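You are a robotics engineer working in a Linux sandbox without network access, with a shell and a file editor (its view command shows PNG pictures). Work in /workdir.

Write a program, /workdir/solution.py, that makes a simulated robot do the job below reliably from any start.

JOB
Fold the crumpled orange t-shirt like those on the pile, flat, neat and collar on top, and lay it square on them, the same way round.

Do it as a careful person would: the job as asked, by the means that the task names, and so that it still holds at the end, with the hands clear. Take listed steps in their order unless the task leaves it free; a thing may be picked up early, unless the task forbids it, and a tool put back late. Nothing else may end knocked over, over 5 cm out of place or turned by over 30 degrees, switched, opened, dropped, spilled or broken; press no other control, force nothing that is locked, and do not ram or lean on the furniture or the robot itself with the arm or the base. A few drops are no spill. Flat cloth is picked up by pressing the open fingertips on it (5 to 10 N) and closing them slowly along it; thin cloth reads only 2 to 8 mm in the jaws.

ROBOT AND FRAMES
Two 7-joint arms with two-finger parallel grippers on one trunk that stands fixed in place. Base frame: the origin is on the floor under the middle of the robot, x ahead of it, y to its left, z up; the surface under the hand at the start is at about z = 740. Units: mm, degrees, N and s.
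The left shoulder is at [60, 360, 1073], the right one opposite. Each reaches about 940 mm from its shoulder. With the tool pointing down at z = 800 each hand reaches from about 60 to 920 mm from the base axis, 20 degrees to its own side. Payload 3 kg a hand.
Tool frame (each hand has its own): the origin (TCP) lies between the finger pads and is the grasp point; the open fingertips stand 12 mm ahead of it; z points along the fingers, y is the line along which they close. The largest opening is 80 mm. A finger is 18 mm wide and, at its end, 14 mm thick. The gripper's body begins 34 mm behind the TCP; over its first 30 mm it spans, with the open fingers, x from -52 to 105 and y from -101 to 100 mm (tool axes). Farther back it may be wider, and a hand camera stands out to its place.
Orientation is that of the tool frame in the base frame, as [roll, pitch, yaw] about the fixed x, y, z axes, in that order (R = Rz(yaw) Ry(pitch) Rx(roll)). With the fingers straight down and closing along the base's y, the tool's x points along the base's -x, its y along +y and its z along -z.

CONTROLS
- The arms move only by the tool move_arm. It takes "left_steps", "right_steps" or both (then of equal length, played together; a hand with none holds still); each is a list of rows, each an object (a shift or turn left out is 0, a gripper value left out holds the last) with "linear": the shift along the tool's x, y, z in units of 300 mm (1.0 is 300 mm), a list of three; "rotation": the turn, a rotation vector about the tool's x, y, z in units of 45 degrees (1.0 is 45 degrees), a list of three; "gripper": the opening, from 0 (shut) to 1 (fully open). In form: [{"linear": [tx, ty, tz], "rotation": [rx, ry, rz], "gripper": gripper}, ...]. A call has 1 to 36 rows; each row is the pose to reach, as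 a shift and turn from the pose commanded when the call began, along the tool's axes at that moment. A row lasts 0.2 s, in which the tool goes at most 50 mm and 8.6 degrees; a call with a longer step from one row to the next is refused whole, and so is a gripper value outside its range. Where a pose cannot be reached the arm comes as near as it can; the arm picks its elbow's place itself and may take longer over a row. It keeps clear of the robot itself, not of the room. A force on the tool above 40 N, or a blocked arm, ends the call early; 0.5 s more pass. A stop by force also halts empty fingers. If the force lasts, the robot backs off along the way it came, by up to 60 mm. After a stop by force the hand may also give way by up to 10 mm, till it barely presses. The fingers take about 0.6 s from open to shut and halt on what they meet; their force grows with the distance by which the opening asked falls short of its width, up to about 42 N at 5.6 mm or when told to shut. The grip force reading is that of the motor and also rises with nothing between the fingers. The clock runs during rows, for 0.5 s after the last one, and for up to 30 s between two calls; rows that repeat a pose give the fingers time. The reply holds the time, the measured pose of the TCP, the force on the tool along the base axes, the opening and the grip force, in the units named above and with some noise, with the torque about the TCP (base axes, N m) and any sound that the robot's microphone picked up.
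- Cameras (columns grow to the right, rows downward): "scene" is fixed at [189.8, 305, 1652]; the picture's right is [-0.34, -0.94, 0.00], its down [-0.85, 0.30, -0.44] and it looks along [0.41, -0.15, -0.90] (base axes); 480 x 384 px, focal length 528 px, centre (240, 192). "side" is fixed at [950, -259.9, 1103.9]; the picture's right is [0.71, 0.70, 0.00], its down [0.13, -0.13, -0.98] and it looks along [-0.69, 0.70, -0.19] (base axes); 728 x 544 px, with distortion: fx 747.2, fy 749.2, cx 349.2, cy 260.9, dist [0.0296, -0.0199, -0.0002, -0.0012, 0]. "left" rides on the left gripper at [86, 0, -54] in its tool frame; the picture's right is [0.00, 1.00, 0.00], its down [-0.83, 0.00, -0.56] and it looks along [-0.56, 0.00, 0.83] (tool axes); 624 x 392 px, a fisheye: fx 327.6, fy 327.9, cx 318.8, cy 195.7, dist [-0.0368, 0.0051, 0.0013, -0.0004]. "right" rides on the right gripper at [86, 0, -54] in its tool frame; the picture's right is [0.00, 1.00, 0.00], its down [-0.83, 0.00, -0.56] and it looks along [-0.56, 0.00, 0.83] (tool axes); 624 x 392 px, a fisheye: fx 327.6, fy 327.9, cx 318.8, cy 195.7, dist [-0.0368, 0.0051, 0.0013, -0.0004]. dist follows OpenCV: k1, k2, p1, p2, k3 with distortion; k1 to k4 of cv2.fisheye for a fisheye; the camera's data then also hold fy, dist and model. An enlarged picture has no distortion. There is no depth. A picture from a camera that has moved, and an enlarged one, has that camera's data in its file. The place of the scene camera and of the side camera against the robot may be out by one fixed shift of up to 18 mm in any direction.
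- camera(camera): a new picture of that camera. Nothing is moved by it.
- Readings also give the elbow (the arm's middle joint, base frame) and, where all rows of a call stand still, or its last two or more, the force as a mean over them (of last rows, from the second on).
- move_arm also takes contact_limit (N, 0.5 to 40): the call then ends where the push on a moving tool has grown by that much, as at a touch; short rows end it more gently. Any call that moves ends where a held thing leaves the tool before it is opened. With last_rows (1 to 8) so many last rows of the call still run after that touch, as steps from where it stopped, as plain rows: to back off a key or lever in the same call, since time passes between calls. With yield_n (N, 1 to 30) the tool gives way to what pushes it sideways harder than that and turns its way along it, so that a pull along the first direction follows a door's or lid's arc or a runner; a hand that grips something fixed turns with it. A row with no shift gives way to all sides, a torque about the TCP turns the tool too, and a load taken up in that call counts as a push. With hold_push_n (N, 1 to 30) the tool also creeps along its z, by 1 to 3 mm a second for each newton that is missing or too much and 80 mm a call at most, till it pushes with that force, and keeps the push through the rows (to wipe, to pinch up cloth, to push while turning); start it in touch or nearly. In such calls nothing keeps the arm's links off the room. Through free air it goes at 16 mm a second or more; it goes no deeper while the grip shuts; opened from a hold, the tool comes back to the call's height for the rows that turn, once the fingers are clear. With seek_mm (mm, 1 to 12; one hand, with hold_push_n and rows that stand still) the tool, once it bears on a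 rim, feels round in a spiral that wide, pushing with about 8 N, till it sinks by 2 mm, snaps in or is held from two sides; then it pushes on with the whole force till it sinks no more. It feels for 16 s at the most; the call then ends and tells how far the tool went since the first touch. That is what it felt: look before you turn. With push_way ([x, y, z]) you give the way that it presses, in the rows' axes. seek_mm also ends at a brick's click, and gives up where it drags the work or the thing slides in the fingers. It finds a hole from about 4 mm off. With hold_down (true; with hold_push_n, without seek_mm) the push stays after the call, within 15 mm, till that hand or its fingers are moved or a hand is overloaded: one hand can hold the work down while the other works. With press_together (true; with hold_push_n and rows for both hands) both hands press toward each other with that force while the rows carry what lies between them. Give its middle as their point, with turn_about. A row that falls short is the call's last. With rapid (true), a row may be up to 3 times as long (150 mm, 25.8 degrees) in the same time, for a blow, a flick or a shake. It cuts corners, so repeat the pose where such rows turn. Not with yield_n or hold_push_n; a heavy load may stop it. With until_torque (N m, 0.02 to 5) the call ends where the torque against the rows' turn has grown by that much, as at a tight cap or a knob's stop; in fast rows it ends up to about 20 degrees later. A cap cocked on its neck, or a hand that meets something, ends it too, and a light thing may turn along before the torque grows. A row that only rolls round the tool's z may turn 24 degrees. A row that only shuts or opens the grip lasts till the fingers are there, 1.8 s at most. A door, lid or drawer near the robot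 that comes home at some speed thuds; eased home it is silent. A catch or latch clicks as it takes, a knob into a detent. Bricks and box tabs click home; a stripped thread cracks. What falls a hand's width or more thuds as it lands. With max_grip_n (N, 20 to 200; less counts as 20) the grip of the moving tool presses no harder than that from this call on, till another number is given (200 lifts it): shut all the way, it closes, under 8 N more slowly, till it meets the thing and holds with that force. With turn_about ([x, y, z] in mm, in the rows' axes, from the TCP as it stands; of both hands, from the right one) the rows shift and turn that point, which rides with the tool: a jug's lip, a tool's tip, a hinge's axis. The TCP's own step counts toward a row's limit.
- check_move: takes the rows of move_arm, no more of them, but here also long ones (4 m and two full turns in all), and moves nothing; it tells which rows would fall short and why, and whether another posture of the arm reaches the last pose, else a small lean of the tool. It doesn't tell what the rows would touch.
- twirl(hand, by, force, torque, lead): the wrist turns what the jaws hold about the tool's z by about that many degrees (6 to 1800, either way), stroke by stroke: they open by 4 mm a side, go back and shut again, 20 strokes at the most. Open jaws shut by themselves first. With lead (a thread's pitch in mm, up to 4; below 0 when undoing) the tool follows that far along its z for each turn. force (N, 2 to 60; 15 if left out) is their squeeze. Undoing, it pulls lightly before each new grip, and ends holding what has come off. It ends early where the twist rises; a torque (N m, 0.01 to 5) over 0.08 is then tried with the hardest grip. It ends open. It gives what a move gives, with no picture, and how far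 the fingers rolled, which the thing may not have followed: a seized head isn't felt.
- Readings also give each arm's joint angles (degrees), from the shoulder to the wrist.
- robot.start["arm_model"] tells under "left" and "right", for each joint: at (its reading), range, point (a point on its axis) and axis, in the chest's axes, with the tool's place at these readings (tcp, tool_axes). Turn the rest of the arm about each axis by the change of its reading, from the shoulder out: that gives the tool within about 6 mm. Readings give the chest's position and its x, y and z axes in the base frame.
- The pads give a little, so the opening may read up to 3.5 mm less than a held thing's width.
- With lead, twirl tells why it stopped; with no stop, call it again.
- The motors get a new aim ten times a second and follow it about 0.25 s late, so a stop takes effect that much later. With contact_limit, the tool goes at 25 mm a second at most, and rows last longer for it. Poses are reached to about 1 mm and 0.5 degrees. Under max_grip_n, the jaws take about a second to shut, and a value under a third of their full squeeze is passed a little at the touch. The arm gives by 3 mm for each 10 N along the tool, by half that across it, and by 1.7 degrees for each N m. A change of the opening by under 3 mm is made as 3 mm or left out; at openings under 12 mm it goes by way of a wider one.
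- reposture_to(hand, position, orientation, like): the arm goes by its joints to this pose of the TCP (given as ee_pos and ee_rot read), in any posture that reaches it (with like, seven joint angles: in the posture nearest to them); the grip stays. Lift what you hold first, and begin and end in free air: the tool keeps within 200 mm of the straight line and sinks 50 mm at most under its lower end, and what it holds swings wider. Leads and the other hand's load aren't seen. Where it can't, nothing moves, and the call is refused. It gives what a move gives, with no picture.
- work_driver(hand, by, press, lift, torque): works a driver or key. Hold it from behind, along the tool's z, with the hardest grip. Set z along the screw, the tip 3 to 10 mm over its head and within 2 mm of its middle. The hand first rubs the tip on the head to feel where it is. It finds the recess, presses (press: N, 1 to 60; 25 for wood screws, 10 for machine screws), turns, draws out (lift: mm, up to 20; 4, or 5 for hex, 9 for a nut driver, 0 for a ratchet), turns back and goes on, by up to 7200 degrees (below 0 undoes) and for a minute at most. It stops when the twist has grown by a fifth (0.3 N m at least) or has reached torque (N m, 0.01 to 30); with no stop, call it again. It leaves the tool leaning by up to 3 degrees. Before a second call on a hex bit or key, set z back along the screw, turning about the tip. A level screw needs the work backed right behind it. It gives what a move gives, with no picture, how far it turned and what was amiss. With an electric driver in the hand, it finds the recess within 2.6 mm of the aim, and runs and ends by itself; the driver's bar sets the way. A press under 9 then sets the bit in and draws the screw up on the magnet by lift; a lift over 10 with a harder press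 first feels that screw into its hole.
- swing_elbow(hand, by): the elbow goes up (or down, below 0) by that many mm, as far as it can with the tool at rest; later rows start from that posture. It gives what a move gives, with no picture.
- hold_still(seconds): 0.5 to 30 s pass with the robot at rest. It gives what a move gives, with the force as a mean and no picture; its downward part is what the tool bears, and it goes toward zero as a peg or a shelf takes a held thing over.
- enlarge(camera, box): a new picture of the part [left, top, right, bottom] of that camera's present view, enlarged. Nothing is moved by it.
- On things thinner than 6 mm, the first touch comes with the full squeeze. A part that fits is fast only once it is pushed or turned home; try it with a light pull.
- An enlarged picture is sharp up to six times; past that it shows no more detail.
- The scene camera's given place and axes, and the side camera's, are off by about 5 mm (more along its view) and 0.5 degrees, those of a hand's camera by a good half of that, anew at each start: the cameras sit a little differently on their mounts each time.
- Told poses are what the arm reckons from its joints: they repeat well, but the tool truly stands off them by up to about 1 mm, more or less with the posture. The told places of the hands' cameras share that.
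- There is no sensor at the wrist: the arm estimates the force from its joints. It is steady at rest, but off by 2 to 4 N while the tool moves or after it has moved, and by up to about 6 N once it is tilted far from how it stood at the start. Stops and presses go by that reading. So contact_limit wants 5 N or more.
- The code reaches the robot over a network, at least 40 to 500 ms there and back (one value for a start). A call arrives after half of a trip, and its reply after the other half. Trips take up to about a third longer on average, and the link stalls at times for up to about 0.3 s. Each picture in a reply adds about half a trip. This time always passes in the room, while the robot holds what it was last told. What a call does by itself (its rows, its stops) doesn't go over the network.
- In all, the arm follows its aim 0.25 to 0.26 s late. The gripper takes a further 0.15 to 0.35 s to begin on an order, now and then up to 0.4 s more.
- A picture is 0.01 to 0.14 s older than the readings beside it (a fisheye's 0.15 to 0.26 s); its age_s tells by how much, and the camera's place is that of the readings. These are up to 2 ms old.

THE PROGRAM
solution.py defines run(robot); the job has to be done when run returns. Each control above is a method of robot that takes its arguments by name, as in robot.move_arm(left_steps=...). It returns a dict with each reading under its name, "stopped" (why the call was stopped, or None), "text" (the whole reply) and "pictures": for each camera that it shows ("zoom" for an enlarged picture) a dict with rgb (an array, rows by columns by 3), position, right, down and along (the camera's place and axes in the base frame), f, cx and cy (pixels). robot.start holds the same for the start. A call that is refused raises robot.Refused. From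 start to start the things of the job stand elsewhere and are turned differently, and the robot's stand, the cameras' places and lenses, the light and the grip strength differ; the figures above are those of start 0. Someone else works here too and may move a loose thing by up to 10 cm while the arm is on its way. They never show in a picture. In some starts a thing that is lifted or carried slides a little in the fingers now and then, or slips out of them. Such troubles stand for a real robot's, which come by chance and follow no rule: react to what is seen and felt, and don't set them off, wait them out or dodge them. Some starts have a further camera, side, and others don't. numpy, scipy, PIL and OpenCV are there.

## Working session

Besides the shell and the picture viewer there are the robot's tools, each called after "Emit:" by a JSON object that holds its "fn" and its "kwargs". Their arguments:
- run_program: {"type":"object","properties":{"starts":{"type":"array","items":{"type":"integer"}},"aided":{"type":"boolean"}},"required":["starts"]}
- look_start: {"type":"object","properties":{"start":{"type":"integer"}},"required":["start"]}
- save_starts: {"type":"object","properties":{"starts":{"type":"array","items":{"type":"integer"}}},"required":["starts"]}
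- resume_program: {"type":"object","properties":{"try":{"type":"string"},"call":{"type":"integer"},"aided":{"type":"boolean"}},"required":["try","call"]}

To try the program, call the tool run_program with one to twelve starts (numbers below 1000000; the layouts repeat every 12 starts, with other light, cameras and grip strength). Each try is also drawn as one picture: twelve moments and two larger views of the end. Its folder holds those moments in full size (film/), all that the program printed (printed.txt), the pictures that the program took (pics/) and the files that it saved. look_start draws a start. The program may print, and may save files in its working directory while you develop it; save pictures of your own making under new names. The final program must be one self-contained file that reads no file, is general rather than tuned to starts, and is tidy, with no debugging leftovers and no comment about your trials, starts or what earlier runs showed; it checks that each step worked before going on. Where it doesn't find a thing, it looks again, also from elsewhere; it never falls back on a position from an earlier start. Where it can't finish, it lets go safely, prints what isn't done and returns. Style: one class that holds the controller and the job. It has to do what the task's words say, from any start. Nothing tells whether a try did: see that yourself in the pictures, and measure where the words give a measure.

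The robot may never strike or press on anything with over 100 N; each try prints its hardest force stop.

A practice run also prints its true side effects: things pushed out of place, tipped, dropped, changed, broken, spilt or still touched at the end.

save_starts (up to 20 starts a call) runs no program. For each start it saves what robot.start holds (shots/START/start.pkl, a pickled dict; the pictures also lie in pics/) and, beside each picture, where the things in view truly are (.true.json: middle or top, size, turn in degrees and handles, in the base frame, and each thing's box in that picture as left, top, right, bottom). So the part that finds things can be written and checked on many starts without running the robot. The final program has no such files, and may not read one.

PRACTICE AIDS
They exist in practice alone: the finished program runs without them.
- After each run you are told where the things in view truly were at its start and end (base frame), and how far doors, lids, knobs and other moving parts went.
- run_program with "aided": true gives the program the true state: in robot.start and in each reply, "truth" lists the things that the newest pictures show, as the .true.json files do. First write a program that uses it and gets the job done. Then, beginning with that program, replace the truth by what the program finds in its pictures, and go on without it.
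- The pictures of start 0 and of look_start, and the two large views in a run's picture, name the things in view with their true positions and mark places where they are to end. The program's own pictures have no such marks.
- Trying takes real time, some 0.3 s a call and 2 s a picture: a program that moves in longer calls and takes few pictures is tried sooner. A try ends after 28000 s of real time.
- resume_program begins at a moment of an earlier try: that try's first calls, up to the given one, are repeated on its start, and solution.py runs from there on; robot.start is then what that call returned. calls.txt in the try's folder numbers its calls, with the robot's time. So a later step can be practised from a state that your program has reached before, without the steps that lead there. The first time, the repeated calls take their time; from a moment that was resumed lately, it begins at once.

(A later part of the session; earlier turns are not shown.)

```bash
cd /workdir && cat main.py
```

```text
"""Fold a crumpled orange t-shirt and lay it on the pile of folded ones."""
import cv2
import numpy as np
from scipy.spatial.transform import Rotation

HANDS = ("left", "right")

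# The robot (mm, degrees).
SHOULDER = {"left": np.array([60.0, 360.0, 1073.0]), "right": np.array([60.0, -360.0, 1073.0])}
TOOL_LENGTH, WRIST_OFFSET = 207.6, 88.0
WRIST_RANGE = (270.0, 708.0)
FINGERTIP = 12.0
FINGERS_DOWN = Rotation.from_matrix(np.diag([-1.0, 1.0, -1.0]))
TABLE_Z = 740.0

# The map of the table.
CELL = 2.0
MAP_X, MAP_Y = np.meshgrid(np.arange(1200.0, 150.0, -CELL), np.arange(1050.0, -1050.0, -CELL), indexing="ij")

# The shirt.
HALF_WIDTH, LENGTH, SLEEVE_SPAN = 243.0, 660.0, 350.0
PINCH = 40.0


class Setback(Exception):
    """A step did not work."""


def unit(degrees):
    return np.array([np.cos(np.radians(degrees)), np.sin(np.radians(degrees))])


def heading(vector):
    return np.degrees(np.arctan2(vector[1], vector[0]))


def nearest_turn(angle, to, period=360.0):
    return to + (angle - to + period / 2) % period - period / 2


def place(xy, height, yaw, lean=(0.0, 0.0)):
    """A hand pose: fingertips `height` over the table at xy, turned by yaw, leaning by degrees along x and y."""
    return np.array([xy[0], xy[1], TABLE_Z + FINGERTIP + height, yaw, lean[0], lean[1]], float)


def cells(points):
    points = np.asarray(points, float)
    return np.round(np.stack([MAP_Y[0, 0] - points[..., 1], MAP_X[0, 0] - points[..., 0]], -1) / CELL).astype(np.int32)


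def sample(grid, points):
    at = cells(points)
    return grid[np.clip(at[..., 1], 0, grid.shape[0] - 1), np.clip(at[..., 0], 0, grid.shape[1] - 1)]


def points_of(mask):
    return np.stack([MAP_X[mask], MAP_Y[mask]], -1)


def outline_of(mask):
    contours = cv2.findContours(mask.astype(np.uint8), cv2.RETR_EXTERNAL, cv2.CHAIN_APPROX_NONE)[0]
    column, row = max(contours, key=cv2.contourArea)[:, 0].T
    return np.stack([MAP_X[row, column], MAP_Y[row, column]], -1)


def disc(radius):
    size = 2 * int(round(radius / CELL)) + 1
    return cv2.getStructuringElement(cv2.MORPH_ELLIPSE, (size, size))


def blobs(mask, least_area=8000.0):
    """The connected parts of a mask with their holes filled, largest first."""
    mask = cv2.morphologyEx(mask.astype(np.uint8), cv2.MORPH_OPEN, disc(2))
    contours = cv2.findContours(mask, cv2.RETR_EXTERNAL, cv2.CHAIN_APPROX_NONE)[0]
    return [cv2.drawContours(np.zeros_like(mask), [c], 0, 1, -1) > 0
            for c in sorted(contours, key=cv2.contourArea, reverse=True) if cv2.contourArea(c) * CELL ** 2 > least_area]


class Frame:
    """Coordinates on the table: s along a heading (hem to collar), w to the left of it."""

    def __init__(self, origin, angle):
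        self.origin, self.angle = np.asarray(origin, float), angle
        self.axes = np.array([unit(angle), unit(angle + 90)])

    def at(self, s, w):
        return self.origin + np.stack(np.broadcast_arrays(s, w), -1) @ self.axes

    def of(self, points):
        return ((np.asarray(points) - self.origin) @ self.axes.T).T


class ShirtFolder:
    def __init__(self, robot):
        self.robot = robot
        self.state = robot.start
        self.aim = {hand: self.measured(hand, 0.0) for hand in HANDS}
        self.holding = set()

    def note(self, *what):
        pass

    # ---------------------------------------------------------------- motion

    def measured(self, hand, yaw_near):
        turn = Rotation.from_euler("xyz", self.state[hand + "_ee_rot"], degrees=True)
        fingers = turn.apply([0, 0, 1])
        lean = np.degrees(np.arccos(np.clip(-fingers[2], -1, 1))) * unit(heading(fingers))
        yaw = (self.attitude(0.0, lean).inv() * turn).as_rotvec(degrees=True)[2]
        return np.array([*self.state[hand + "_ee_pos"], nearest_turn(-yaw, yaw_near), *lean])

    @staticmethod
    def attitude(yaw, lean):
        tilt = Rotation.from_rotvec([lean[1], -lean[0], 0.0], degrees=True)
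        return tilt * Rotation.from_euler("z", yaw, degrees=True) * FINGERS_DOWN

    @staticmethod
    def reaching(hand, pose):
        """The pose with the least extra lean that brings the wrist into its range, and by how much it still misses."""
        offset = pose[:3] - SHOULDER[hand]
        extra = np.arange(-50.0, 90.0, 0.25)
        leans = pose[4:] + extra[:, None] * unit(heading(offset))
        size = np.radians(np.linalg.norm(leans, axis=1))
        fingers = np.column_stack([np.radians(leans) * np.sinc(size / np.pi)[:, None], -np.cos(size)])
        flange = offset - TOOL_LENGTH * fingers
        along = np.sum(flange * fingers, axis=1)
        wrist = np.hypot(along, np.sqrt(np.maximum(np.sum(flange ** 2, axis=1) - along ** 2, 0)) - WRIST_OFFSET)
        miss = np.abs(wrist - np.clip(wrist, *WRIST_RANGE))
        best = np.argmin(miss + 0.2 * np.abs(extra))
        return np.array([*pose[:4], *leans[best]]), miss[best]

    def farthest_x(self, hand, y, height):
        return next((x for x in np.arange(1000.0, 400.0, -10.0) if self.reaching(hand, place((x, y), height, 0))[1] < 0.5), 400.0)

    def move(self, ways, speed=48.0, ease=1, opening=None, **options):
        """Take the hands through their lists of poses, in step with each other."""
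        ways = {hand: np.vstack([self.aim[hand], way]) for hand, way in ways.items()}
        legs = len(next(iter(ways.values()))) - 1

        def along(hand, times):
            way = ways[hand]
            poses = np.column_stack([np.interp(times, np.arange(legs + 1), column) for column in way.T])
            return np.array([self.reaching(hand, pose)[0] for pose in poses])

        fine = np.linspace(0, legs, 16 * legs + 1)
        cost = np.full(len(fine) - 1, 1e-3)
        for hand in ways:
            step = np.diff(along(hand, fine), axis=0)
            cost = np.maximum.reduce([cost, np.linalg.norm(step[:, :3], axis=1) / speed, np.linalg.norm(step[:, 3:], axis=1) / 7.5])
        total = np.concatenate([[0], np.cumsum(cost)])
        if ease > 1:
            marks = np.linspace(0, total[-1], int(np.ceil(total[-1])) + 1)
            marks = np.convolve(np.pad(marks, ease - 1, mode="edge"), np.ones(ease) / ease, "valid")[1:]
        else:
            marks = np.concatenate([np.linspace(a, b, int(np.ceil(b - a)) + 1)[1:] for a, b in zip(total[:-1:16], total[16::16])])
        return self.play({hand: along(hand, np.interp(marks, total, fine)) for hand in ways}, opening, **options)

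    def play(self, rows, opening=None, **options):
        rows = {hand: np.vstack([self.aim[hand], poses]) for hand, poses in rows.items()}
        steps = [np.diff(poses, axis=0) for poses in rows.values()]
        parts = np.max([np.maximum(np.linalg.norm(d[:, :3], axis=1) / 49.5, np.linalg.norm(d[:, 3:], axis=1) / 8.2) for d in steps], axis=0)
        times = np.concatenate([i + np.arange(1, n + 1) / n for i, n in enumerate(np.floor(parts).astype(int) + 1)])
        rows = {hand: np.column_stack([np.interp(times, np.arange(len(poses)), c) for c in poses.T]) for hand, poses in rows.items()}
        for first in range(0, len(times), 36):
            steps = {hand + "_steps": [self.row(hand, pose, opening) for pose in poses[first:first + 36]] for hand, poses in rows.items()}
            self.state = self.robot.move_arm(**steps, **options)
            short = False
            for hand, poses in rows.items():
                goal = poses[first:first + 36][-1]
                here = self.measured(hand, (goal[3] + self.aim[hand][3]) / 2)
                missed = np.linalg.norm(here[:3] - goal[:3]) > 10
                self.aim[hand] = here if missed or self.state["stopped"] else goal
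                short |= missed
            self.note("move")
            for hand in self.holding:
                if self.state[hand + "_opening"] < 0.8:
                    raise Setback("the shirt slipped from the %s hand" % hand)
            if short or self.state["stopped"]:
                return False
        return True

    def row(self, hand, pose, opening):
        start = self.aim[hand]
        back = self.attitude(start[3], start[4:]).inv()
        row = {"linear": (back.apply(pose[:3] - start[:3]) / 300).tolist(),
               "rotation": ((back * self.attitude(pose[3], pose[4:])).as_rotvec(degrees=True) / 45).tolist()}
        if opening is not None:
            row["gripper"] = opening / 80
        return row

    def shifted(self, hand, xy=(0.0, 0.0), up=0.0):
        return self.aim[hand] + [xy[0], xy[1], up, 0, 0, 0]

    def pinch(self, grips, opening=PINCH, above=14.0):
        """Press the open fingertips on the cloth at each (xy, yaw) and close them."""
        self.move({hand: [place(xy, 70 + above, yaw), place(xy, above, yaw)] for hand, (xy, yaw) in grips.items()}, opening=opening)
        free = set(grips)
        while free:
            self.move({hand: [place(grips[hand][0], 0.6, grips[hand][1])] for hand in free}, speed=2.5, contact_limit=9)
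            stop = self.state["stopped"] or ""
            free = {hand for hand in free if stop and hand not in stop}
        pressed = {}
        for hand in grips:
            pressed[hand] = [self.aim[hand].copy()]
            pressed[hand][0][2] = max(self.state[hand + "_ee_pos"][2] - 2.2, TABLE_Z + FINGERTIP + 0.6)
        self.play(pressed, opening / 2)
        for _ in range(3):
            if self.play({hand: [self.aim[hand]] for hand in grips}, 0.0):
                break
        self.holding |= set(grips)
        for hand in grips:
            if self.state[hand + "_opening"] < 1.0:
                raise Setback("the %s hand caught no cloth" % hand)

    def let_go(self, hands, sweep=(0.0, 0.0), opening=40.0):
        self.holding -= set(hands)
        sweep = np.asarray(sweep, float)
        self.play({hand: [self.aim[hand]] for hand in hands}, opening)
        self.move({hand: [self.shifted(hand, sweep), self.shifted(hand, 1.3 * sweep, 80)] for hand in hands}, speed=25)

    # ---------------------------------------------------------------- seeing

    def view(self, hand, height=4.0):
        """A hand camera's picture laid on the plane `height` over the table, and how good each cell's view is."""
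        picture = self.robot.camera(camera=hand)["pictures"][hand]
        return self.laid_flat(picture, height)

    @staticmethod
    def laid_flat(picture, height):
        rays = np.dstack([MAP_X, MAP_Y, np.full_like(MAP_X, TABLE_Z + height)]).astype(np.float32) - np.float32(picture["position"])
        x, y, z = (rays @ np.float32(picture[axis]) for axis in ("right", "down", "along"))
        radius = np.hypot(x, y) + 1e-6
        angle = np.arctan2(radius, z)
        scale = angle * np.polyval(np.float32([*picture["dist"][::-1], 1]), angle ** 2) / radius
        column = np.float32(picture["f"] * scale * x + picture["cx"] - 0.5)
        row = np.float32(picture["fy"] * scale * y + picture["cy"] - 0.5)
        rows, columns = picture["rgb"].shape[:2]
        seen = (column > 1) & (column < columns - 2) & (row > 1) & (row < rows - 2) & (angle < 1.05)
        # The open fingers hide the sides of the picture's lower part.
        seen &= (y < 0.27 * z) | ((np.abs(x) < 0.32 * z) & (y < 0.55 * z))
        return cv2.remap(picture["rgb"], column, row, cv2.INTER_LINEAR).astype(np.float32), seen * (rays[..., 2] ** 2 / np.sum(rays ** 2, axis=2)) ** 6

    def look(self, spots, height=4.0):
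        """Look down with the hands' cameras at their spots (x, y); the result is a colour map of the table."""
        self.move({hand: [place((x - 110, y), 540, 0, (-15, 0))] for hand, (x, y) in spots.items()}, opening=80)
        self.pictures = [self.robot.camera(camera=hand)["pictures"][hand] for hand in spots]
        return self.merged(height)

    def merged(self, height):
        views = [self.laid_flat(picture, height) for picture in self.pictures]
        weight = sum(good for _, good in views)
        return sum(colour * good[..., None] for colour, good in views) / np.maximum(weight, 1e-9)[..., None]

    @staticmethod
    def orange(colour):
        return (colour[..., 0] - colour[..., 1]) / (colour.sum(axis=2) + 20) > 0.11

    def survey(self):
        y = np.mean([self.aim[hand][1] for hand in HANDS])
        colour = self.look({"left": (560, y + 150), "right": (560, y - 350)}, 0.0)
        self.find_table(colour)
        self.find_pile()

    def find_table(self, colour):
        cloth = np.any(blobs(self.orange(colour), 40000), axis=0).astype(np.uint8)
        grey = cv2.blur(colour.min(axis=2), (3, 3))
        bright = np.percentile(grey[(cv2.dilate(cloth, disc(60)) > cv2.dilate(cloth, disc(30)))], 60)
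        top = (grey > 0.66 * bright) | (cv2.dilate(cloth, disc(12)) > 0)
        top = blobs(cv2.morphologyEx(top.astype(np.uint8), cv2.MORPH_OPEN, disc(10)))[0]
        self.near_edge = np.median(np.where(top, MAP_X, np.inf).min(axis=0)[top.any(axis=0)])
        front = top.any(axis=1) & (MAP_X[:, 0] < self.near_edge + 350)
        self.left_edge = np.median(np.where(top, MAP_Y, -np.inf).max(axis=1)[front])
        self.right_edge = np.median(np.where(top, MAP_Y, np.inf).min(axis=1)[front])
        self.note("table", self.near_edge, self.left_edge, self.right_edge)

    def find_pile(self):
        def fill(mask):
            (_, _), (a, b), _ = cv2.minAreaRect(np.float32(outline_of(mask)))
            return mask.sum() * CELL ** 2 / (a * b)
        mask = max(blobs(self.orange(self.merged(35.0)), 40000), key=fill)
        self.pile, self.pile_size = self.rectangle(mask, 0.0)
        self.pile_mask = cv2.dilate(mask.astype(np.uint8), disc(14)) > 0
        self.note("pile", self.pile.origin, self.pile.angle, self.pile_size)

    @staticmethod
    def rectangle(mask, angle_near):
        centre, (a, b), angle = cv2.minAreaRect(np.float32(outline_of(mask)))
        return Frame(centre, nearest_turn(angle if a > b else angle + 90, angle_near, 180.0)), (max(a, b), min(a, b))

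    def shirt_in(self, colour):
        found = blobs(self.orange(colour) & ~self.pile_mask & (MAP_Y > self.right_edge))
        if not found:
            raise Setback("the shirt is not in view")
        self.note("map", colour, found[0])
        return found[0]

    def look_at_work(self, height=4.0):
        x, y = self.work
        return self.shirt_in(self.look({"left": (x + 50, y + 520), "right": (x + 50, y + 80)}, height))

    @staticmethod
    def tips(mask):
        """The pointed ends of an outline, most prominent first."""
        outline, middle = outline_of(mask), points_of(mask).mean(axis=0)
        kernel = disc(70).astype(np.float32)
        around = cv2.filter2D(mask.astype(np.float32), -1, kernel / kernel.sum())
        score = np.linalg.norm(outline - middle, axis=1) - 400 * sample(around, outline)
        found = []
        while len(found) < 4 and np.isfinite(score.max()):
            found.append(outline[np.argmax(score)])
            score[np.linalg.norm(outline - found[-1], axis=1) < 200] = -np.inf
        return found

    @staticmethod
    def inward(mask, tip, radius=50):
        cloth = points_of(mask)
        return heading(cloth[np.linalg.norm(cloth - tip, axis=1) < radius].mean(axis=0) - tip)

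    @staticmethod
    def edge(mask, frame, s, side):
        """For each s, the outermost w of the cloth on that side (+1 or -1)."""
        w = side * np.arange(450.0, -450.0, -1.0)
        inside = sample(mask, frame.at(np.asarray(s, float)[:, None], w[None, :]))
        return np.where(inside.any(axis=1), w[inside.argmax(axis=1)], np.nan)

    @staticmethod
    def end(mask, frame, w, side):
        """For each w, the outermost s of the cloth at that end (+1 or -1)."""
        s = side * np.arange(900.0, -900.0, -1.0)
        inside = sample(mask, frame.at(s[None, :], np.asarray(w, float)[:, None]))
        return np.where(inside.any(axis=1), s[inside.argmax(axis=1)], np.nan)

    @staticmethod
    def straight(s, w):
        s, w = s[np.isfinite(w)], w[np.isfinite(w)]
        if len(s) < 5:
            raise Setback("an edge of the shirt is missing")
        i, j = np.triu_indices(len(s), len(s) // 3)
        slope = np.median((w[j] - w[i]) / (s[j] - s[i]))
        return slope, np.median(w - slope * s)

    def body_frame(self, mask):
        """The frame of a shirt that lies crosswise, from its far side and its hem."""
        frame = Frame(self.work, 90.0)
        for _ in range(2):
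            frame = Frame(frame.at(np.nanmedian(self.end(mask, frame, np.arange(-200, -60, 10), -1)), 0), frame.angle)
            s = np.arange(30.0, 350.0, 10.0)
            slope, offset = self.straight(s, self.edge(mask, frame, s, -1))
            frame = Frame(frame.at(0, offset + HALF_WIDTH), frame.angle + np.degrees(np.arctan(slope)))
        self.note("body", frame.origin, frame.angle)
        return frame

    def far_grips(self, mask, frame):
        """Where to take the far side, as (s, w): the hem's corner and the top of the sleeve."""
        w_hem = np.nanmedian(self.edge(mask, frame, [25, 35, 45], -1)) + PINCH / 2 + 9
        s_hem = np.nanmax(self.end(mask, frame, w_hem + np.array([-15, 0, 20]), -1)) + 24
        w_tip = np.nanmin(self.edge(mask, frame, np.arange(420, 600, 10), -1))
        w_sleeve = max(-272.0, w_tip + PINCH / 2 + 12)
        s_sleeve = np.nanmin(self.end(mask, frame, w_sleeve + np.array([-PINCH / 2 - 4, 0]), 1)) - 16
        self.note("grips", s_hem, w_hem, s_sleeve, w_sleeve, w_tip)
        return {"right": (s_hem, w_hem), "left": (s_sleeve, w_sleeve)}

    # ---------------------------------------------------------------- the job

    def choose_workplace(self):
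        pile_side = self.pile.origin[1] + self.pile_size[1] / 2
        x_least = self.near_edge + 148
        y = np.clip(-250.0, pile_side + 70, self.left_edge - LENGTH - 30)
        while y > pile_side + 40 and np.hypot(x_least + 215 - 60, y + 25 + 360) > 780:
            y -= 5
        x_most = 60 + np.sqrt(772 ** 2 - (y + 25 + 360) ** 2) - 215
        self.work = np.array([max(x_least, min(x_most, 550.0)), y])
        self.note("work", self.work)

    def shake_out(self, mask):
        """Lift the shirt by its two most pointed ends and draw it out on the table; the right hand keeps its hold."""
        right, left = sorted(self.tips(mask)[:2], key=lambda tip: tip[1])
        grips = {}
        for hand, tip, side in (("left", left, 1), ("right", right, -1)):
            inward = self.inward(mask, tip)
            grips[hand] = (tip + 30 * unit(inward), nearest_turn(inward, 70 * side, 180.0))
        self.note("tips", grips)
        self.pinch(grips, 56, 30)
        span = np.linalg.norm(grips["left"][0] - grips["right"][0])
        span = 450.0
        y = np.clip(self.work[1] + 330, 120, self.left_edge - 270)
        ys = {"left": y + span / 2, "right": y - span / 2}
        x = min(self.farthest_x("right", ys["right"], 700) - 10, 60 + np.sqrt(770 ** 2 - (y - 220 - 360) ** 2) + 50)
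        yaw = {"left": 90, "right": -90}
        self.move({hand: [self.shifted(hand, up=100), place((x - 80, ys[hand]), 560, yaw[hand]), place((x, ys[hand]), 690, yaw[hand])] for hand in HANDS}, ease=5)
        height = max(60, 610 - (x - 310))
        self.move({hand: [place((x - 20, ys[hand]), 630, yaw[hand]), place((310, ys[hand]), height, yaw[hand])] for hand in HANDS}, ease=3)
        self.let_go(["left"])
        return Frame((x + 15 - LENGTH, y), 0.0)

    def turn_crosswise(self, frame):
        """Take the shoulder on the held side as well, and lay the shirt along the table's edge."""
        mask = self.shirt_in(self.look({"left": frame.at(LENGTH - 150, -20)}))
        top = np.nanmedian(self.end(mask, frame, np.arange(-100, 101, 10), 1))
        inner = points_of(cv2.erode(mask.astype(np.uint8), disc(28)) > 0)
        inner = inner[np.linalg.norm(inner - SHOULDER["left"][:2], axis=1) < 795]
        spot = inner[np.argmax(inner @ unit(frame.angle - 42))]
        s, w = frame.of(spot)
        s += LENGTH - 10 - top
        self.note("shoulder", spot, s, w)
        self.pinch({"left": (spot, frame.angle + 15)})
        self.lay_down({"right": (25.0, 215.0), "left": (s, -w - PINCH / 2)}, {"left": 90, "right": -90}, self.work - [15, 0], slack=12)
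        self.let_go(HANDS, (-20, 0))

    def lay_down(self, held, yaw, origin, slack=0.0):
        """Hang the shirt from its side, held at (s, distance from the middle line), and lay it toward the robot."""
        ys = {"right": origin[1] + held["right"][0] + slack / 2, "left": origin[1] + held["left"][0] - slack / 2}
        top = {hand: held[hand][1] + SLEEVE_SPAN + 30 for hand in HANDS}

        def pose(hand, height):
            x = min(origin[0] - held[hand][1] + 45 + height, self.farthest_x(hand, ys[hand], height) - 5)
            return place((x, ys[hand]), height, yaw[hand])
        high = {hand: pose(hand, top[hand]) for hand in HANDS}
        self.move({hand: [self.shifted(hand, up=60), (self.aim[hand] + high[hand]) / 2 + [0, 0, 150, 0, 0, 0], high[hand]] for hand in HANDS}, ease=6)
        least = min(w for _, w in held.values())
        low = {hand: 35 + 0.3 * (held[hand][1] - least) for hand in HANDS}
        self.move({hand: [pose(hand, top[hand] - drop) for drop in (100, 200, 400)] +
                   [pose(hand, low[hand] + 10), place((origin[0] - held[hand][1] + 0.18 * low[hand], ys[hand]), low[hand], yaw[hand])] for hand in HANDS}, ease=4)

    def fold_over(self, crease, way, lengths):
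        """Carry the held edge over the crease points, along the unit vector `way`, and let go."""
        ways = {}
        for hand, length in lengths.items():
            yaw = self.aim[hand][3]
            ways[hand] = [place(crease[hand] + way * length * along, 14 + length * up, yaw) for along, up in ((-0.55, 0.55), (0, 0.7), (0.6, 0.45), (1, 0.03))]
        self.move(ways, speed=25, ease=2)
        self.note("folded")
        self.let_go(HANDS, 45 * way)

    def fold_near_side(self):
        mask = self.look_at_work()
        frame = self.body_frame(mask)
        grips = self.far_grips(mask, frame)
        yaw = {"left": -90, "right": -90}
        self.pinch({hand: (frame.at(*grips[hand]), yaw[hand] + frame.angle - 90) for hand in HANDS})
        held = {hand: (s, -w - PINCH / 2) for hand, (s, w) in grips.items()}
        self.lay_down(held, yaw, self.work, slack=2)
        self.note("laid")
        crease = {hand: np.array([self.work[0] - 140, self.aim[hand][1]]) for hand in HANDS}
        self.fold_over(crease, unit(0), {hand: held[hand][1] - 140 - 8 for hand in HANDS})

    def fold_far_side(self):
        mask = self.look_at_work()
        frame = self.body_frame(mask)
        grips = self.far_grips(mask, frame)
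        s = np.arange(40.0, 580.0, 10.0)
        near = self.straight(s, self.edge(mask, frame, s, 1))
        self.note("near fold", np.polyval(near, [0, 600]))
        self.pinch({hand: (frame.at(*grips[hand]), frame.angle - 180) for hand in HANDS})
        line = {hand: np.polyval(near, grips[hand][0]) - 280 for hand in HANDS}
        self.fold_over({hand: frame.at(grips[hand][0], line[hand]) for hand in HANDS}, frame.axes[1],
                       {hand: line[hand] - grips[hand][1] - PINCH / 2 - 8 for hand in HANDS})

    def run(self):
        try:
            self.survey()
            self.choose_workplace()
            frame = self.shake_out(self.shirt_in(self.merged(6.0)))
            self.turn_crosswise(frame)
            self.fold_near_side()
            self.fold_far_side()
            self.look_at_work()
        except Setback as trouble:
            print("Not done:", trouble)


def run(robot):
    ShirtFolder(robot).run()
```

```bash
cd /workdir && cat tmp/dev.py && cat tmp/lib.py && cat tmp/cat.py && ls runs && cat tmp/t1.py
```

```text
import time as _time
class _Count:
    def __init__(self, robot): self._r = robot; self.n = 0
    def __getattr__(self, k):
        v = getattr(self._r, k)
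        if k in ("move_arm", "camera", "enlarge", "hold_still", "check_move", "reposture_to", "swing_elbow"):
            def f(**kw):
                self.n += 1
                return v(**kw)
            return f
        return v

class Dev(ShirtFolder):
    t0 = _time.time(); k = 0
    def note(self, tag, *what):
        r = self.state
        np.set_printoptions(precision=1, suppress=True, legacy="1.25")
        with open("log.txt", "a") as f:
            if tag == "move":
                tail = [t for t in r["text"].split("chest axes")[1].split("\n")[1:] if t and "so far" not in t and "as much as was asked" not in t]
                print(f"  #{self.robot.n} t={r['time']} ({_time.time()-self.t0:.0f})", *[f"{s[0]}{np.round(r[s+'_ee_pos'],0).astype(int).tolist()} F{np.round(r[s+'_contact_force']).astype(int).tolist()} o{r[s+'_opening']}" for s in HANDS], *(["!!", tail] if tail else []), file=f)
                t = r.get("truth")
                for x in (t.get("things") if isinstance(t, dict) else t) or []:
                    if x["name"] == "orange t-shirt" and self.holding: print("      T", np.int32(x["own_corners"]).tolist(), x["neck"], file=f)
            elif tag == "map":
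                Dev.k += 1
                cv2.imwrite(f"map{Dev.k:02d}.png", np.dstack([what[0][:, :, ::-1], 254 + what[1]]).astype(np.uint8))
                print(f"map {Dev.k} after call {self.robot.n}", file=f)
            else:
                print(tag, *[round(w, 1) if isinstance(w, float) else w for w in what], file=f)

def run(robot):
    Dev(_Count(robot)).run()
import pickle, numpy as np, cv2, json
def project(p, P):
    P=np.asarray(P,float)
    d=P-np.asarray(p['position'])
    x=d@np.asarray(p['right']); y=d@np.asarray(p['down']); z=d@np.asarray(p['along'])
    fx=p['f']; fy=p.get('fy',fx); m=p.get('model')
    if m=='fisheye':
        r=np.hypot(x,y)+1e-9; th=np.arctan2(r,z); k=p['dist']
        td=th*(1+k[0]*th**2+k[1]*th**4+k[2]*th**6+k[3]*th**8)
        u=x/r*td; v=y/r*td; ok=th<1.25
    else:
        zz=np.maximum(z,1e-6); u=x/zz; v=y/zz; r2=u*u+v*v; ok=(z>0)&(r2<1.0)
        if m=='radial':
            k1,k2,p1,p2,k3=p['dist']; s=1+k1*r2+k2*r2**2+k3*r2**3
            u,v=u*s+2*p1*u*v+p2*(r2+2*u*u), v*s+p1*(r2+2*v*v)+2*p2*u*v
    return np.where(ok,u*fx+p['cx'],-99), np.where(ok,v*fy+p['cy'],-99)
def ortho(p,x0=100,x1=1400,y0=-1000,y1=1200,res=2.,z=740):
    xs=np.arange(x1,x0,-res); ys=np.arange(y1,y0,-res)
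    X,Y=np.meshgrid(xs,ys,indexing='ij')
    u,v=project(p,np.stack([X,Y,np.full_like(X,z)],-1))
    u=(u-0.5).astype(np.float32); v=(v-0.5).astype(np.float32)
    im=cv2.remap(p['rgb'],u,v,cv2.INTER_LINEAR)
    h,w=p['rgb'].shape[:2]
    return im,(u>=0)&(v>=0)&(u<w-1)&(v<h-1)
def grid(im,x0=100,x1=1400,y0=-1000,y1=1200,res=2.,step=100):
    im=np.ascontiguousarray(im[:,:,::-1])
    for x in range(int(np.ceil(x0/step)*step),int(x1),step):
        r=int((x1-x)/res); cv2.line(im,(0,r),(im.shape[1],r),(255,120,0),1); cv2.putText(im,str(x),(0,r-2),0,0.4,(0,0,255),1)
    for y in range(int(np.ceil(y0/step)*step),int(y1),step):
        c=int((y1-y)/res); cv2.line(im,(c,0),(c,im.shape[0]),(255,120,0),1); cv2.putText(im,str(y),(c+1,12),0,0.4,(0,0,255),1)
    return im
def loadpic(path):
    p=json.load(open(path.replace('.png','.json'))); p['rgb']=cv2.imread(path)[:,:,::-1].copy(); return p
import sys, cv2, numpy as np
cols=int(sys.argv[1]); W=int(sys.argv[2]); fs=sys.argv[3:]
ims=[]
for f in fs:
    im=cv2.imread(f); im=cv2.resize(im,(W,int(im.shape[0]*W/im.shape[1])),interpolation=cv2.INTER_AREA if W<im.shape[1] else cv2.INTER_CUBIC)
    cv2.putText(im,'/'.join(x for x in f.split('/')[1:] if x!='pics')[-40:],(3,14),0,0.45,(255,0,255),1); ims.append(im)
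H=max(i.shape[0] for i in ims)
ims=[np.pad(i,((0,H-i.shape[0]),(0,0),(0,0))) for i in ims]
while len(ims)%cols: ims.append(ims[0]*0)
cv2.imwrite('tmp/c.png',np.vstack([np.hstack(ims[i:i+cols]) for i in range(0,len(ims),cols)]))
002_start2
003_start7
003_start9
004_start0
004_start1
004_start10
004_start11
004_start2
004_start3
004_start4
004_start5
004_start6
004_start7
004_start8
004_start9
005_start2
import sys,time; sys.path.insert(0,'tmp'); sys.path.insert(0,'.')
from lib import *
from main import *
np.set_printoptions(precision=1, suppress=True, legacy="1.25")
class R: pass
for i in range(12):
    r=R(); r.start=pickle.load(open(f'shots/{i}/start.pkl','rb'))
    s=ShirtFolder(r); t=time.time()
    s.pictures=[loadpic(f'runs/004_start{i}/pics/{f}.png') for f in ('002_left','003_right')]
    s.find_table(s.merged(0)); s.find_pile(); s.choose_workplace()
    m=s.shirt_in(s.merged(6)); T=json.load(open(f'shots/{i}/pics/000_scene.true.json'))['things']
    print(i,round(time.time()-t,2),s.near_edge,s.left_edge,s.right_edge,s.pile.origin,round(s.pile.angle,1),np.round(s.pile_size),s.work,np.array(s.tips(m)[:2]).tolist(),[c[:2] for c in T[0]['own_corners'][:2]])
print(s.aim)
```

View /workdir/start0/pics/000_scene.png

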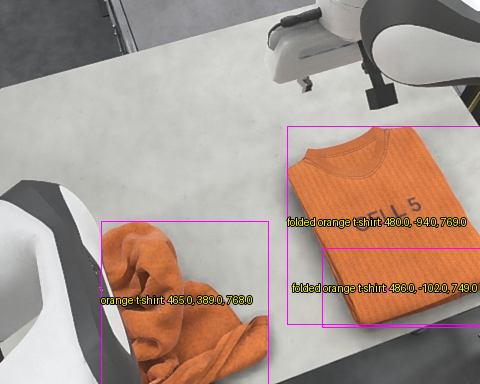

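```bash
cd /workdir && cat main.py tmp/dev.py > solution.py && python -c "import solution"
```

```text
(no output)
```

Emit:
{"fn": "run_program", "kwargs": {"starts": [0,2,5,8,11], "aided": true}}

```text
start 0: the program ran to its end; ended at 40 s after 17 calls; force stops 0; side effects: shirt is still touched; picture: runs/006_start0/film.png
truly, at the start (base frame, mm): orange t-shirt middle [465.0, 389.0, 768.0], its own corners (two of the hem, then the upper outer ends) [[378.0, 175.0, 745.0], [296.0, 610.0, 742.0], [575.0, 418.0, 745.0], [549.0, 347.0, 741.0]], the middle of its top edge [528.0, 412.0, 779.0], 27% lying open; folded orange t-shirt middle [480.0, -94.0, 769.0], turned -89.0 degrees; folded orange t-shirt middle [486.0, -102.0, 749.0], turned -91.0 degrees
truly, at the end (base frame, mm): orange t-shirt middle [593.0, 246.0, 920.0], its own corners (two of the hem, then the upper outer ends) [[598.0, 189.0, 1300.0], [610.0, 326.0, 923.0], [506.0, 400.0, 750.0], [540.0, 160.0, 806.0]], the middle of its top edge [647.0, 243.0, 754.0], 12% lying open
Not done: the left hand caught no cloth

start 2: the program ran to its end; ended at 133 s after 46 calls; force stops 0; side effects: none; picture: runs/006_start2/film.png
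truly, at the start (base frame, mm): orange t-shirt middle [577.0, 43.0, 768.0], its own corners (two of the hem, then the upper outer ends) [[457.0, -154.0, 745.0], [447.0, 289.0, 742.0], [691.0, 54.0, 745.0], [653.0, -12.0, 741.0]], the middle of its top edge [643.0, 56.0, 779.0], 27% lying open; folded orange t-shirt middle [530.0, -444.0, 769.0], turned -89.0 degrees; folded orange t-shirt middle [536.0, -452.0, 749.0], turned -91.0 degrees
truly, at the end (base frame, mm): orange t-shirt middle [555.0, 117.0, 748.0], its own corners (two of the hem, then the upper outer ends) [[582.0, -243.0, 753.0], [465.0, -216.0, 754.0], [495.0, 320.0, 765.0], [627.0, 276.0, 751.0]], the middle of its top edge [609.0, 395.0, 742.0], 52% lying open

start 5: the program ran to its end; ended at 129 s after 49 calls; force stops 0; side effects: none; picture: runs/006_start5/film.png
truly, at the start (base frame, mm): orange t-shirt middle [676.0, -54.0, 768.0], its own corners (two of the hem, then the upper outer ends) [[558.0, -252.0, 745.0], [540.0, 191.0, 742.0], [790.0, -42.0, 745.0], [753.0, -109.0, 741.0]], the middle of its top edge [741.0, -41.0, 780.0], 27% lying open; folded orange t-shirt middle [630.0, -494.0, 769.0], turned -89.0 degrees; folded orange t-shirt middle [636.0, -502.0, 749.0], turned -91.0 degrees
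truly, at the end (base frame, mm): orange t-shirt middle [596.0, 75.0, 752.0], its own corners (two of the hem, then the upper outer ends) [[608.0, -249.0, 749.0], [491.0, -241.0, 749.0], [532.0, 279.0, 746.0], [676.0, 171.0, 750.0]], the middle of its top edge [664.0, 356.0, 742.0], 52% lying open

start 8: the program ran to its end; ended at 136 s after 49 calls; force stops 0; side effects: none; picture: runs/006_start8/film.png
truly, at the start (base frame, mm): orange t-shirt middle [671.0, 204.0, 768.0], its own corners (two of the hem, then the upper outer ends) [[588.0, -11.0, 745.0], [500.0, 423.0, 742.0], [782.0, 234.0, 745.0], [756.0, 163.0, 741.0]], the middle of its top edge [734.0, 228.0, 779.0], 26% lying open; folded orange t-shirt middle [630.0, -244.0, 769.0], turned -89.0 degrees; folded orange t-shirt middle [636.0, -252.0, 749.0], turned -91.0 degrees
truly, at the end (base frame, mm): orange t-shirt middle [555.0, 248.0, 751.0], its own corners (two of the hem, then the upper outer ends) [[656.0, -34.0, 771.0], [515.0, -24.0, 758.0], [515.0, 439.0, 757.0], [603.0, 388.0, 757.0]], the middle of its top edge [608.0, 525.0, 742.0], 46% lying open

start 11: the program ran to its end; ended at 44 s after 18 calls; force stops 0; side effects: shirt is still touched; picture: runs/006_start11/film.png
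truly, at the start (base frame, mm): orange t-shirt middle [540.0, -172.0, 768.0], its own corners (two of the hem, then the upper outer ends) [[439.0, -379.0, 745.0], [388.0, 61.0, 742.0], [653.0, -150.0, 745.0], [621.0, -219.0, 741.0]], the middle of its top edge [605.0, -153.0, 779.0], 26% lying open; folded orange t-shirt middle [530.0, -644.0, 769.0], turned -89.0 degrees; folded orange t-shirt middle [536.0, -652.0, 749.0], turned -91.0 degrees
truly, at the end (base frame, mm): orange t-shirt middle [443.0, 50.0, 769.0], its own corners (two of the hem, then the upper outer ends) [[311.0, -162.0, 955.0], [349.0, 147.0, 763.0], [591.0, 301.0, 741.0], [581.0, -145.0, 758.0]], the middle of its top edge [694.0, 8.0, 746.0], 53% lying open
Not done: the left hand caught no cloth
```

```bash
cd /workdir; grep -v "^      T" runs/006_start2/log.txt; python tmp/cat.py 4 500 runs/006_start{2,5,8}/map0[2-5].png
```

```text
  #1 t=2.2 (1) l[450, 104, 1292] F[1, 3, 0] o79.9 r[450, -396, 1291] F[0, -1, -1] o79.9
table 316.0 578.0 -732.0
pile [ 522. -445.] 0.0 (356.0, 282.0)
work [ 550. -234.]
map 1 after call 3
tips {'left': (array([456.4, 259.8]), 110.19043908731197), 'right': (array([ 440.2, -124.4]), -66.90622983781577)}
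  #4 t=9.5 (9) l[456, 260, 782] F[1, 2, 1] o55.9 r[440, -125, 782] F[0, -1, -1] o55.9
  #5 t=12.7 (22) l[456, 260, 754] F[2, 3, 6] o55.9 r[441, -124, 754] F[-1, -1, 0] o55.9
  #6 t=15.6 (40) l[456, 260, 754] F[0, 0, 4] o26.3 r[440, -124, 754] F[-1, 0, 1] o28.1
  #7 t=17.8 (56) l[456, 260, 754] F[0, 2, 5] o5.5 r[440, -124, 754] F[0, 0, 4] o4.4
  #8 t=23.2 (92) l[726, 344, 1443] F[1, -2, 1] o5.2 r[728, -104, 1441] F[0, 4, -2] o4.1
  #9 t=28.6 (123) l[309, 344, 944] F[1, -1, 0] o4.8 r[311, -103, 946] F[0, 2, -1] o4.1
  #10 t=30.0 (132) l[310, 345, 945] F[1, 2, 1] o40.0 r[310, -105, 944] F[-1, 0, -1] o4.1
  #11 t=31.8 (141) l[310, 345, 1025] F[2, 2, 0] o40.0 r[310, -105, 944] F[0, 0, -1] o4.1
  #12 t=35.2 (161) l[483, 100, 1292] F[0, 1, 0] o79.9 r[310, -105, 944] F[-1, 0, -1] o4.1
map 2 after call 13
shoulder [694. -24.] 597.5 -144.0
  #14 t=39.4 (188) l[694, -24, 766] F[2, 1, 0] o40.0 r[310, -105, 944] F[0, 0, -1] o4.1
  #15 t=41.4 (198) l[695, -24, 755] F[0, 1, 6] o40.0 r[310, -105, 944] F[0, 0, -1] o4.1
  #16 t=43.2 (208) l[694, -24, 755] F[2, 2, 4] o18.5 r[310, -105, 944] F[0, 0, -1] o4.1
  #17 t=44.6 (216) l[694, -24, 755] F[0, 3, 5] o3.7 r[310, -105, 944] F[0, 0, -1] o4.1
  #18 t=50.9 (250) l[960, 358, 1256] F[0, 1, 1] o3.3 r[925, -203, 1346] F[-1, 2, -2] o4.1
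  #19 t=56.9 (278) l[417, 357, 788] F[1, 2, 1] o3.3 r[331, -203, 814] F[0, -1, -1] o4.1
  #20 t=58.6 (286) l[418, 357, 787] F[1, 2, 1] o40.3 r[331, -203, 814] F[0, -1, -1] o40.0
  #21 t=63.8 (298) l[391, 357, 867] F[2, 2, 0] o40.3 r[305, -203, 894] F[0, -2, -1] o40.0
  #22 t=68.0 (300) l[489, 286, 1292] F[1, 4, 0] o79.9 r[489, -153, 1292] F[0, 0, 0] o79.9
map 3 after call 24
body [ 441.6 -189.2] 75.3
grips 33.0 -192.0 533.0 -272.0 -317.0
  #25 t=74.6 (309) l[839, 257, 766] F[1, 1, 1] o40.0 r[635, -206, 766] F[1, -1, 0] o40.0
  #26 t=76.6 (318) l[840, 258, 755] F[0, 1, 4] o40.0 r[636, -206, 756] F[0, 1, 8] o40.3
  #27 t=78.4 (326) l[840, 258, 755] F[0, 0, 6] o10.7 r[636, -206, 756] F[1, 0, 4] o18.5
  #28 t=84.2 (359) l[840, 258, 755] F[-2, 1, 6] o3.0 r[636, -206, 756] F[1, 0, 4] o3.0
  #29 t=89.8 (392) l[924, 298, 1384] F[2, 0, -1] o3.0 r[945, -200, 1303] F[-1, 2, -2] o2.6
  #30 t=96.4 (425) l[308, 298, 811] F[2, 2, 0] o2.6 r[384, -200, 787] F[0, 0, -1] o2.6
laid
  #31 t=99.5 (440) l[514, 298, 769] F[0, 3, 2] o2.6 r[434, -200, 767] F[-1, 0, -1] o2.6
folded
  #32 t=100.8 (447) l[514, 298, 769] F[0, 3, 1] o39.6 r[434, -200, 767] F[0, 0, -1] o39.6
  #33 t=102.9 (457) l[572, 298, 850] F[1, 3, 1] o39.6 r[492, -200, 847] F[0, 0, -2] o39.6
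  #34 t=106.4 (461) l[489, 286, 1292] F[2, 1, 1] o79.5 r[491, -153, 1292] F[0, 0, -1] o79.5
map 4 after call 36
body [ 559.3 -240.5] 86.0
grips 25.0 -212.0 534.0 -232.0 -264.0
near fold [167.9 195.2]
  #37 t=112.0 (468) l[828, 276, 766] F[1, 2, 0] o39.6 r[772, -230, 766] F[0, -1, 0] o39.6
  #38 t=114.0 (476) l[829, 276, 757] F[0, 2, 8] o40.0 r[773, -230, 755] F[-1, 0, 4] o39.6
  #39 t=115.6 (483) l[828, 276, 757] F[0, 2, 5] o20.4 r[773, -230, 755] F[-1, 0, 4] o20.0
  #40 t=121.5 (509) l[828, 276, 757] F[0, 2, 3] o4.4 r[773, -230, 755] F[-2, 0, 4] o4.1
  #41 t=125.1 (530) l[568, 294, 770] F[1, 2, 2] o4.4 r[599, -218, 768] F[2, 1, 0] o4.1
folded
  #42 t=126.5 (538) l[568, 294, 770] F[0, 2, 2] o40.3 r[599, -218, 768] F[1, 0, -1] o40.3
  #43 t=128.5 (547) l[510, 299, 849] F[2, 1, 0] o40.3 r[540, -213, 848] F[0, 0, -2] o40.3
  #44 t=132.1 (553) l[490, 286, 1291] F[1, 1, 1] o79.9 r[490, -154, 1292] F[-1, -1, 0] o79.9
map 5 after call 46
```

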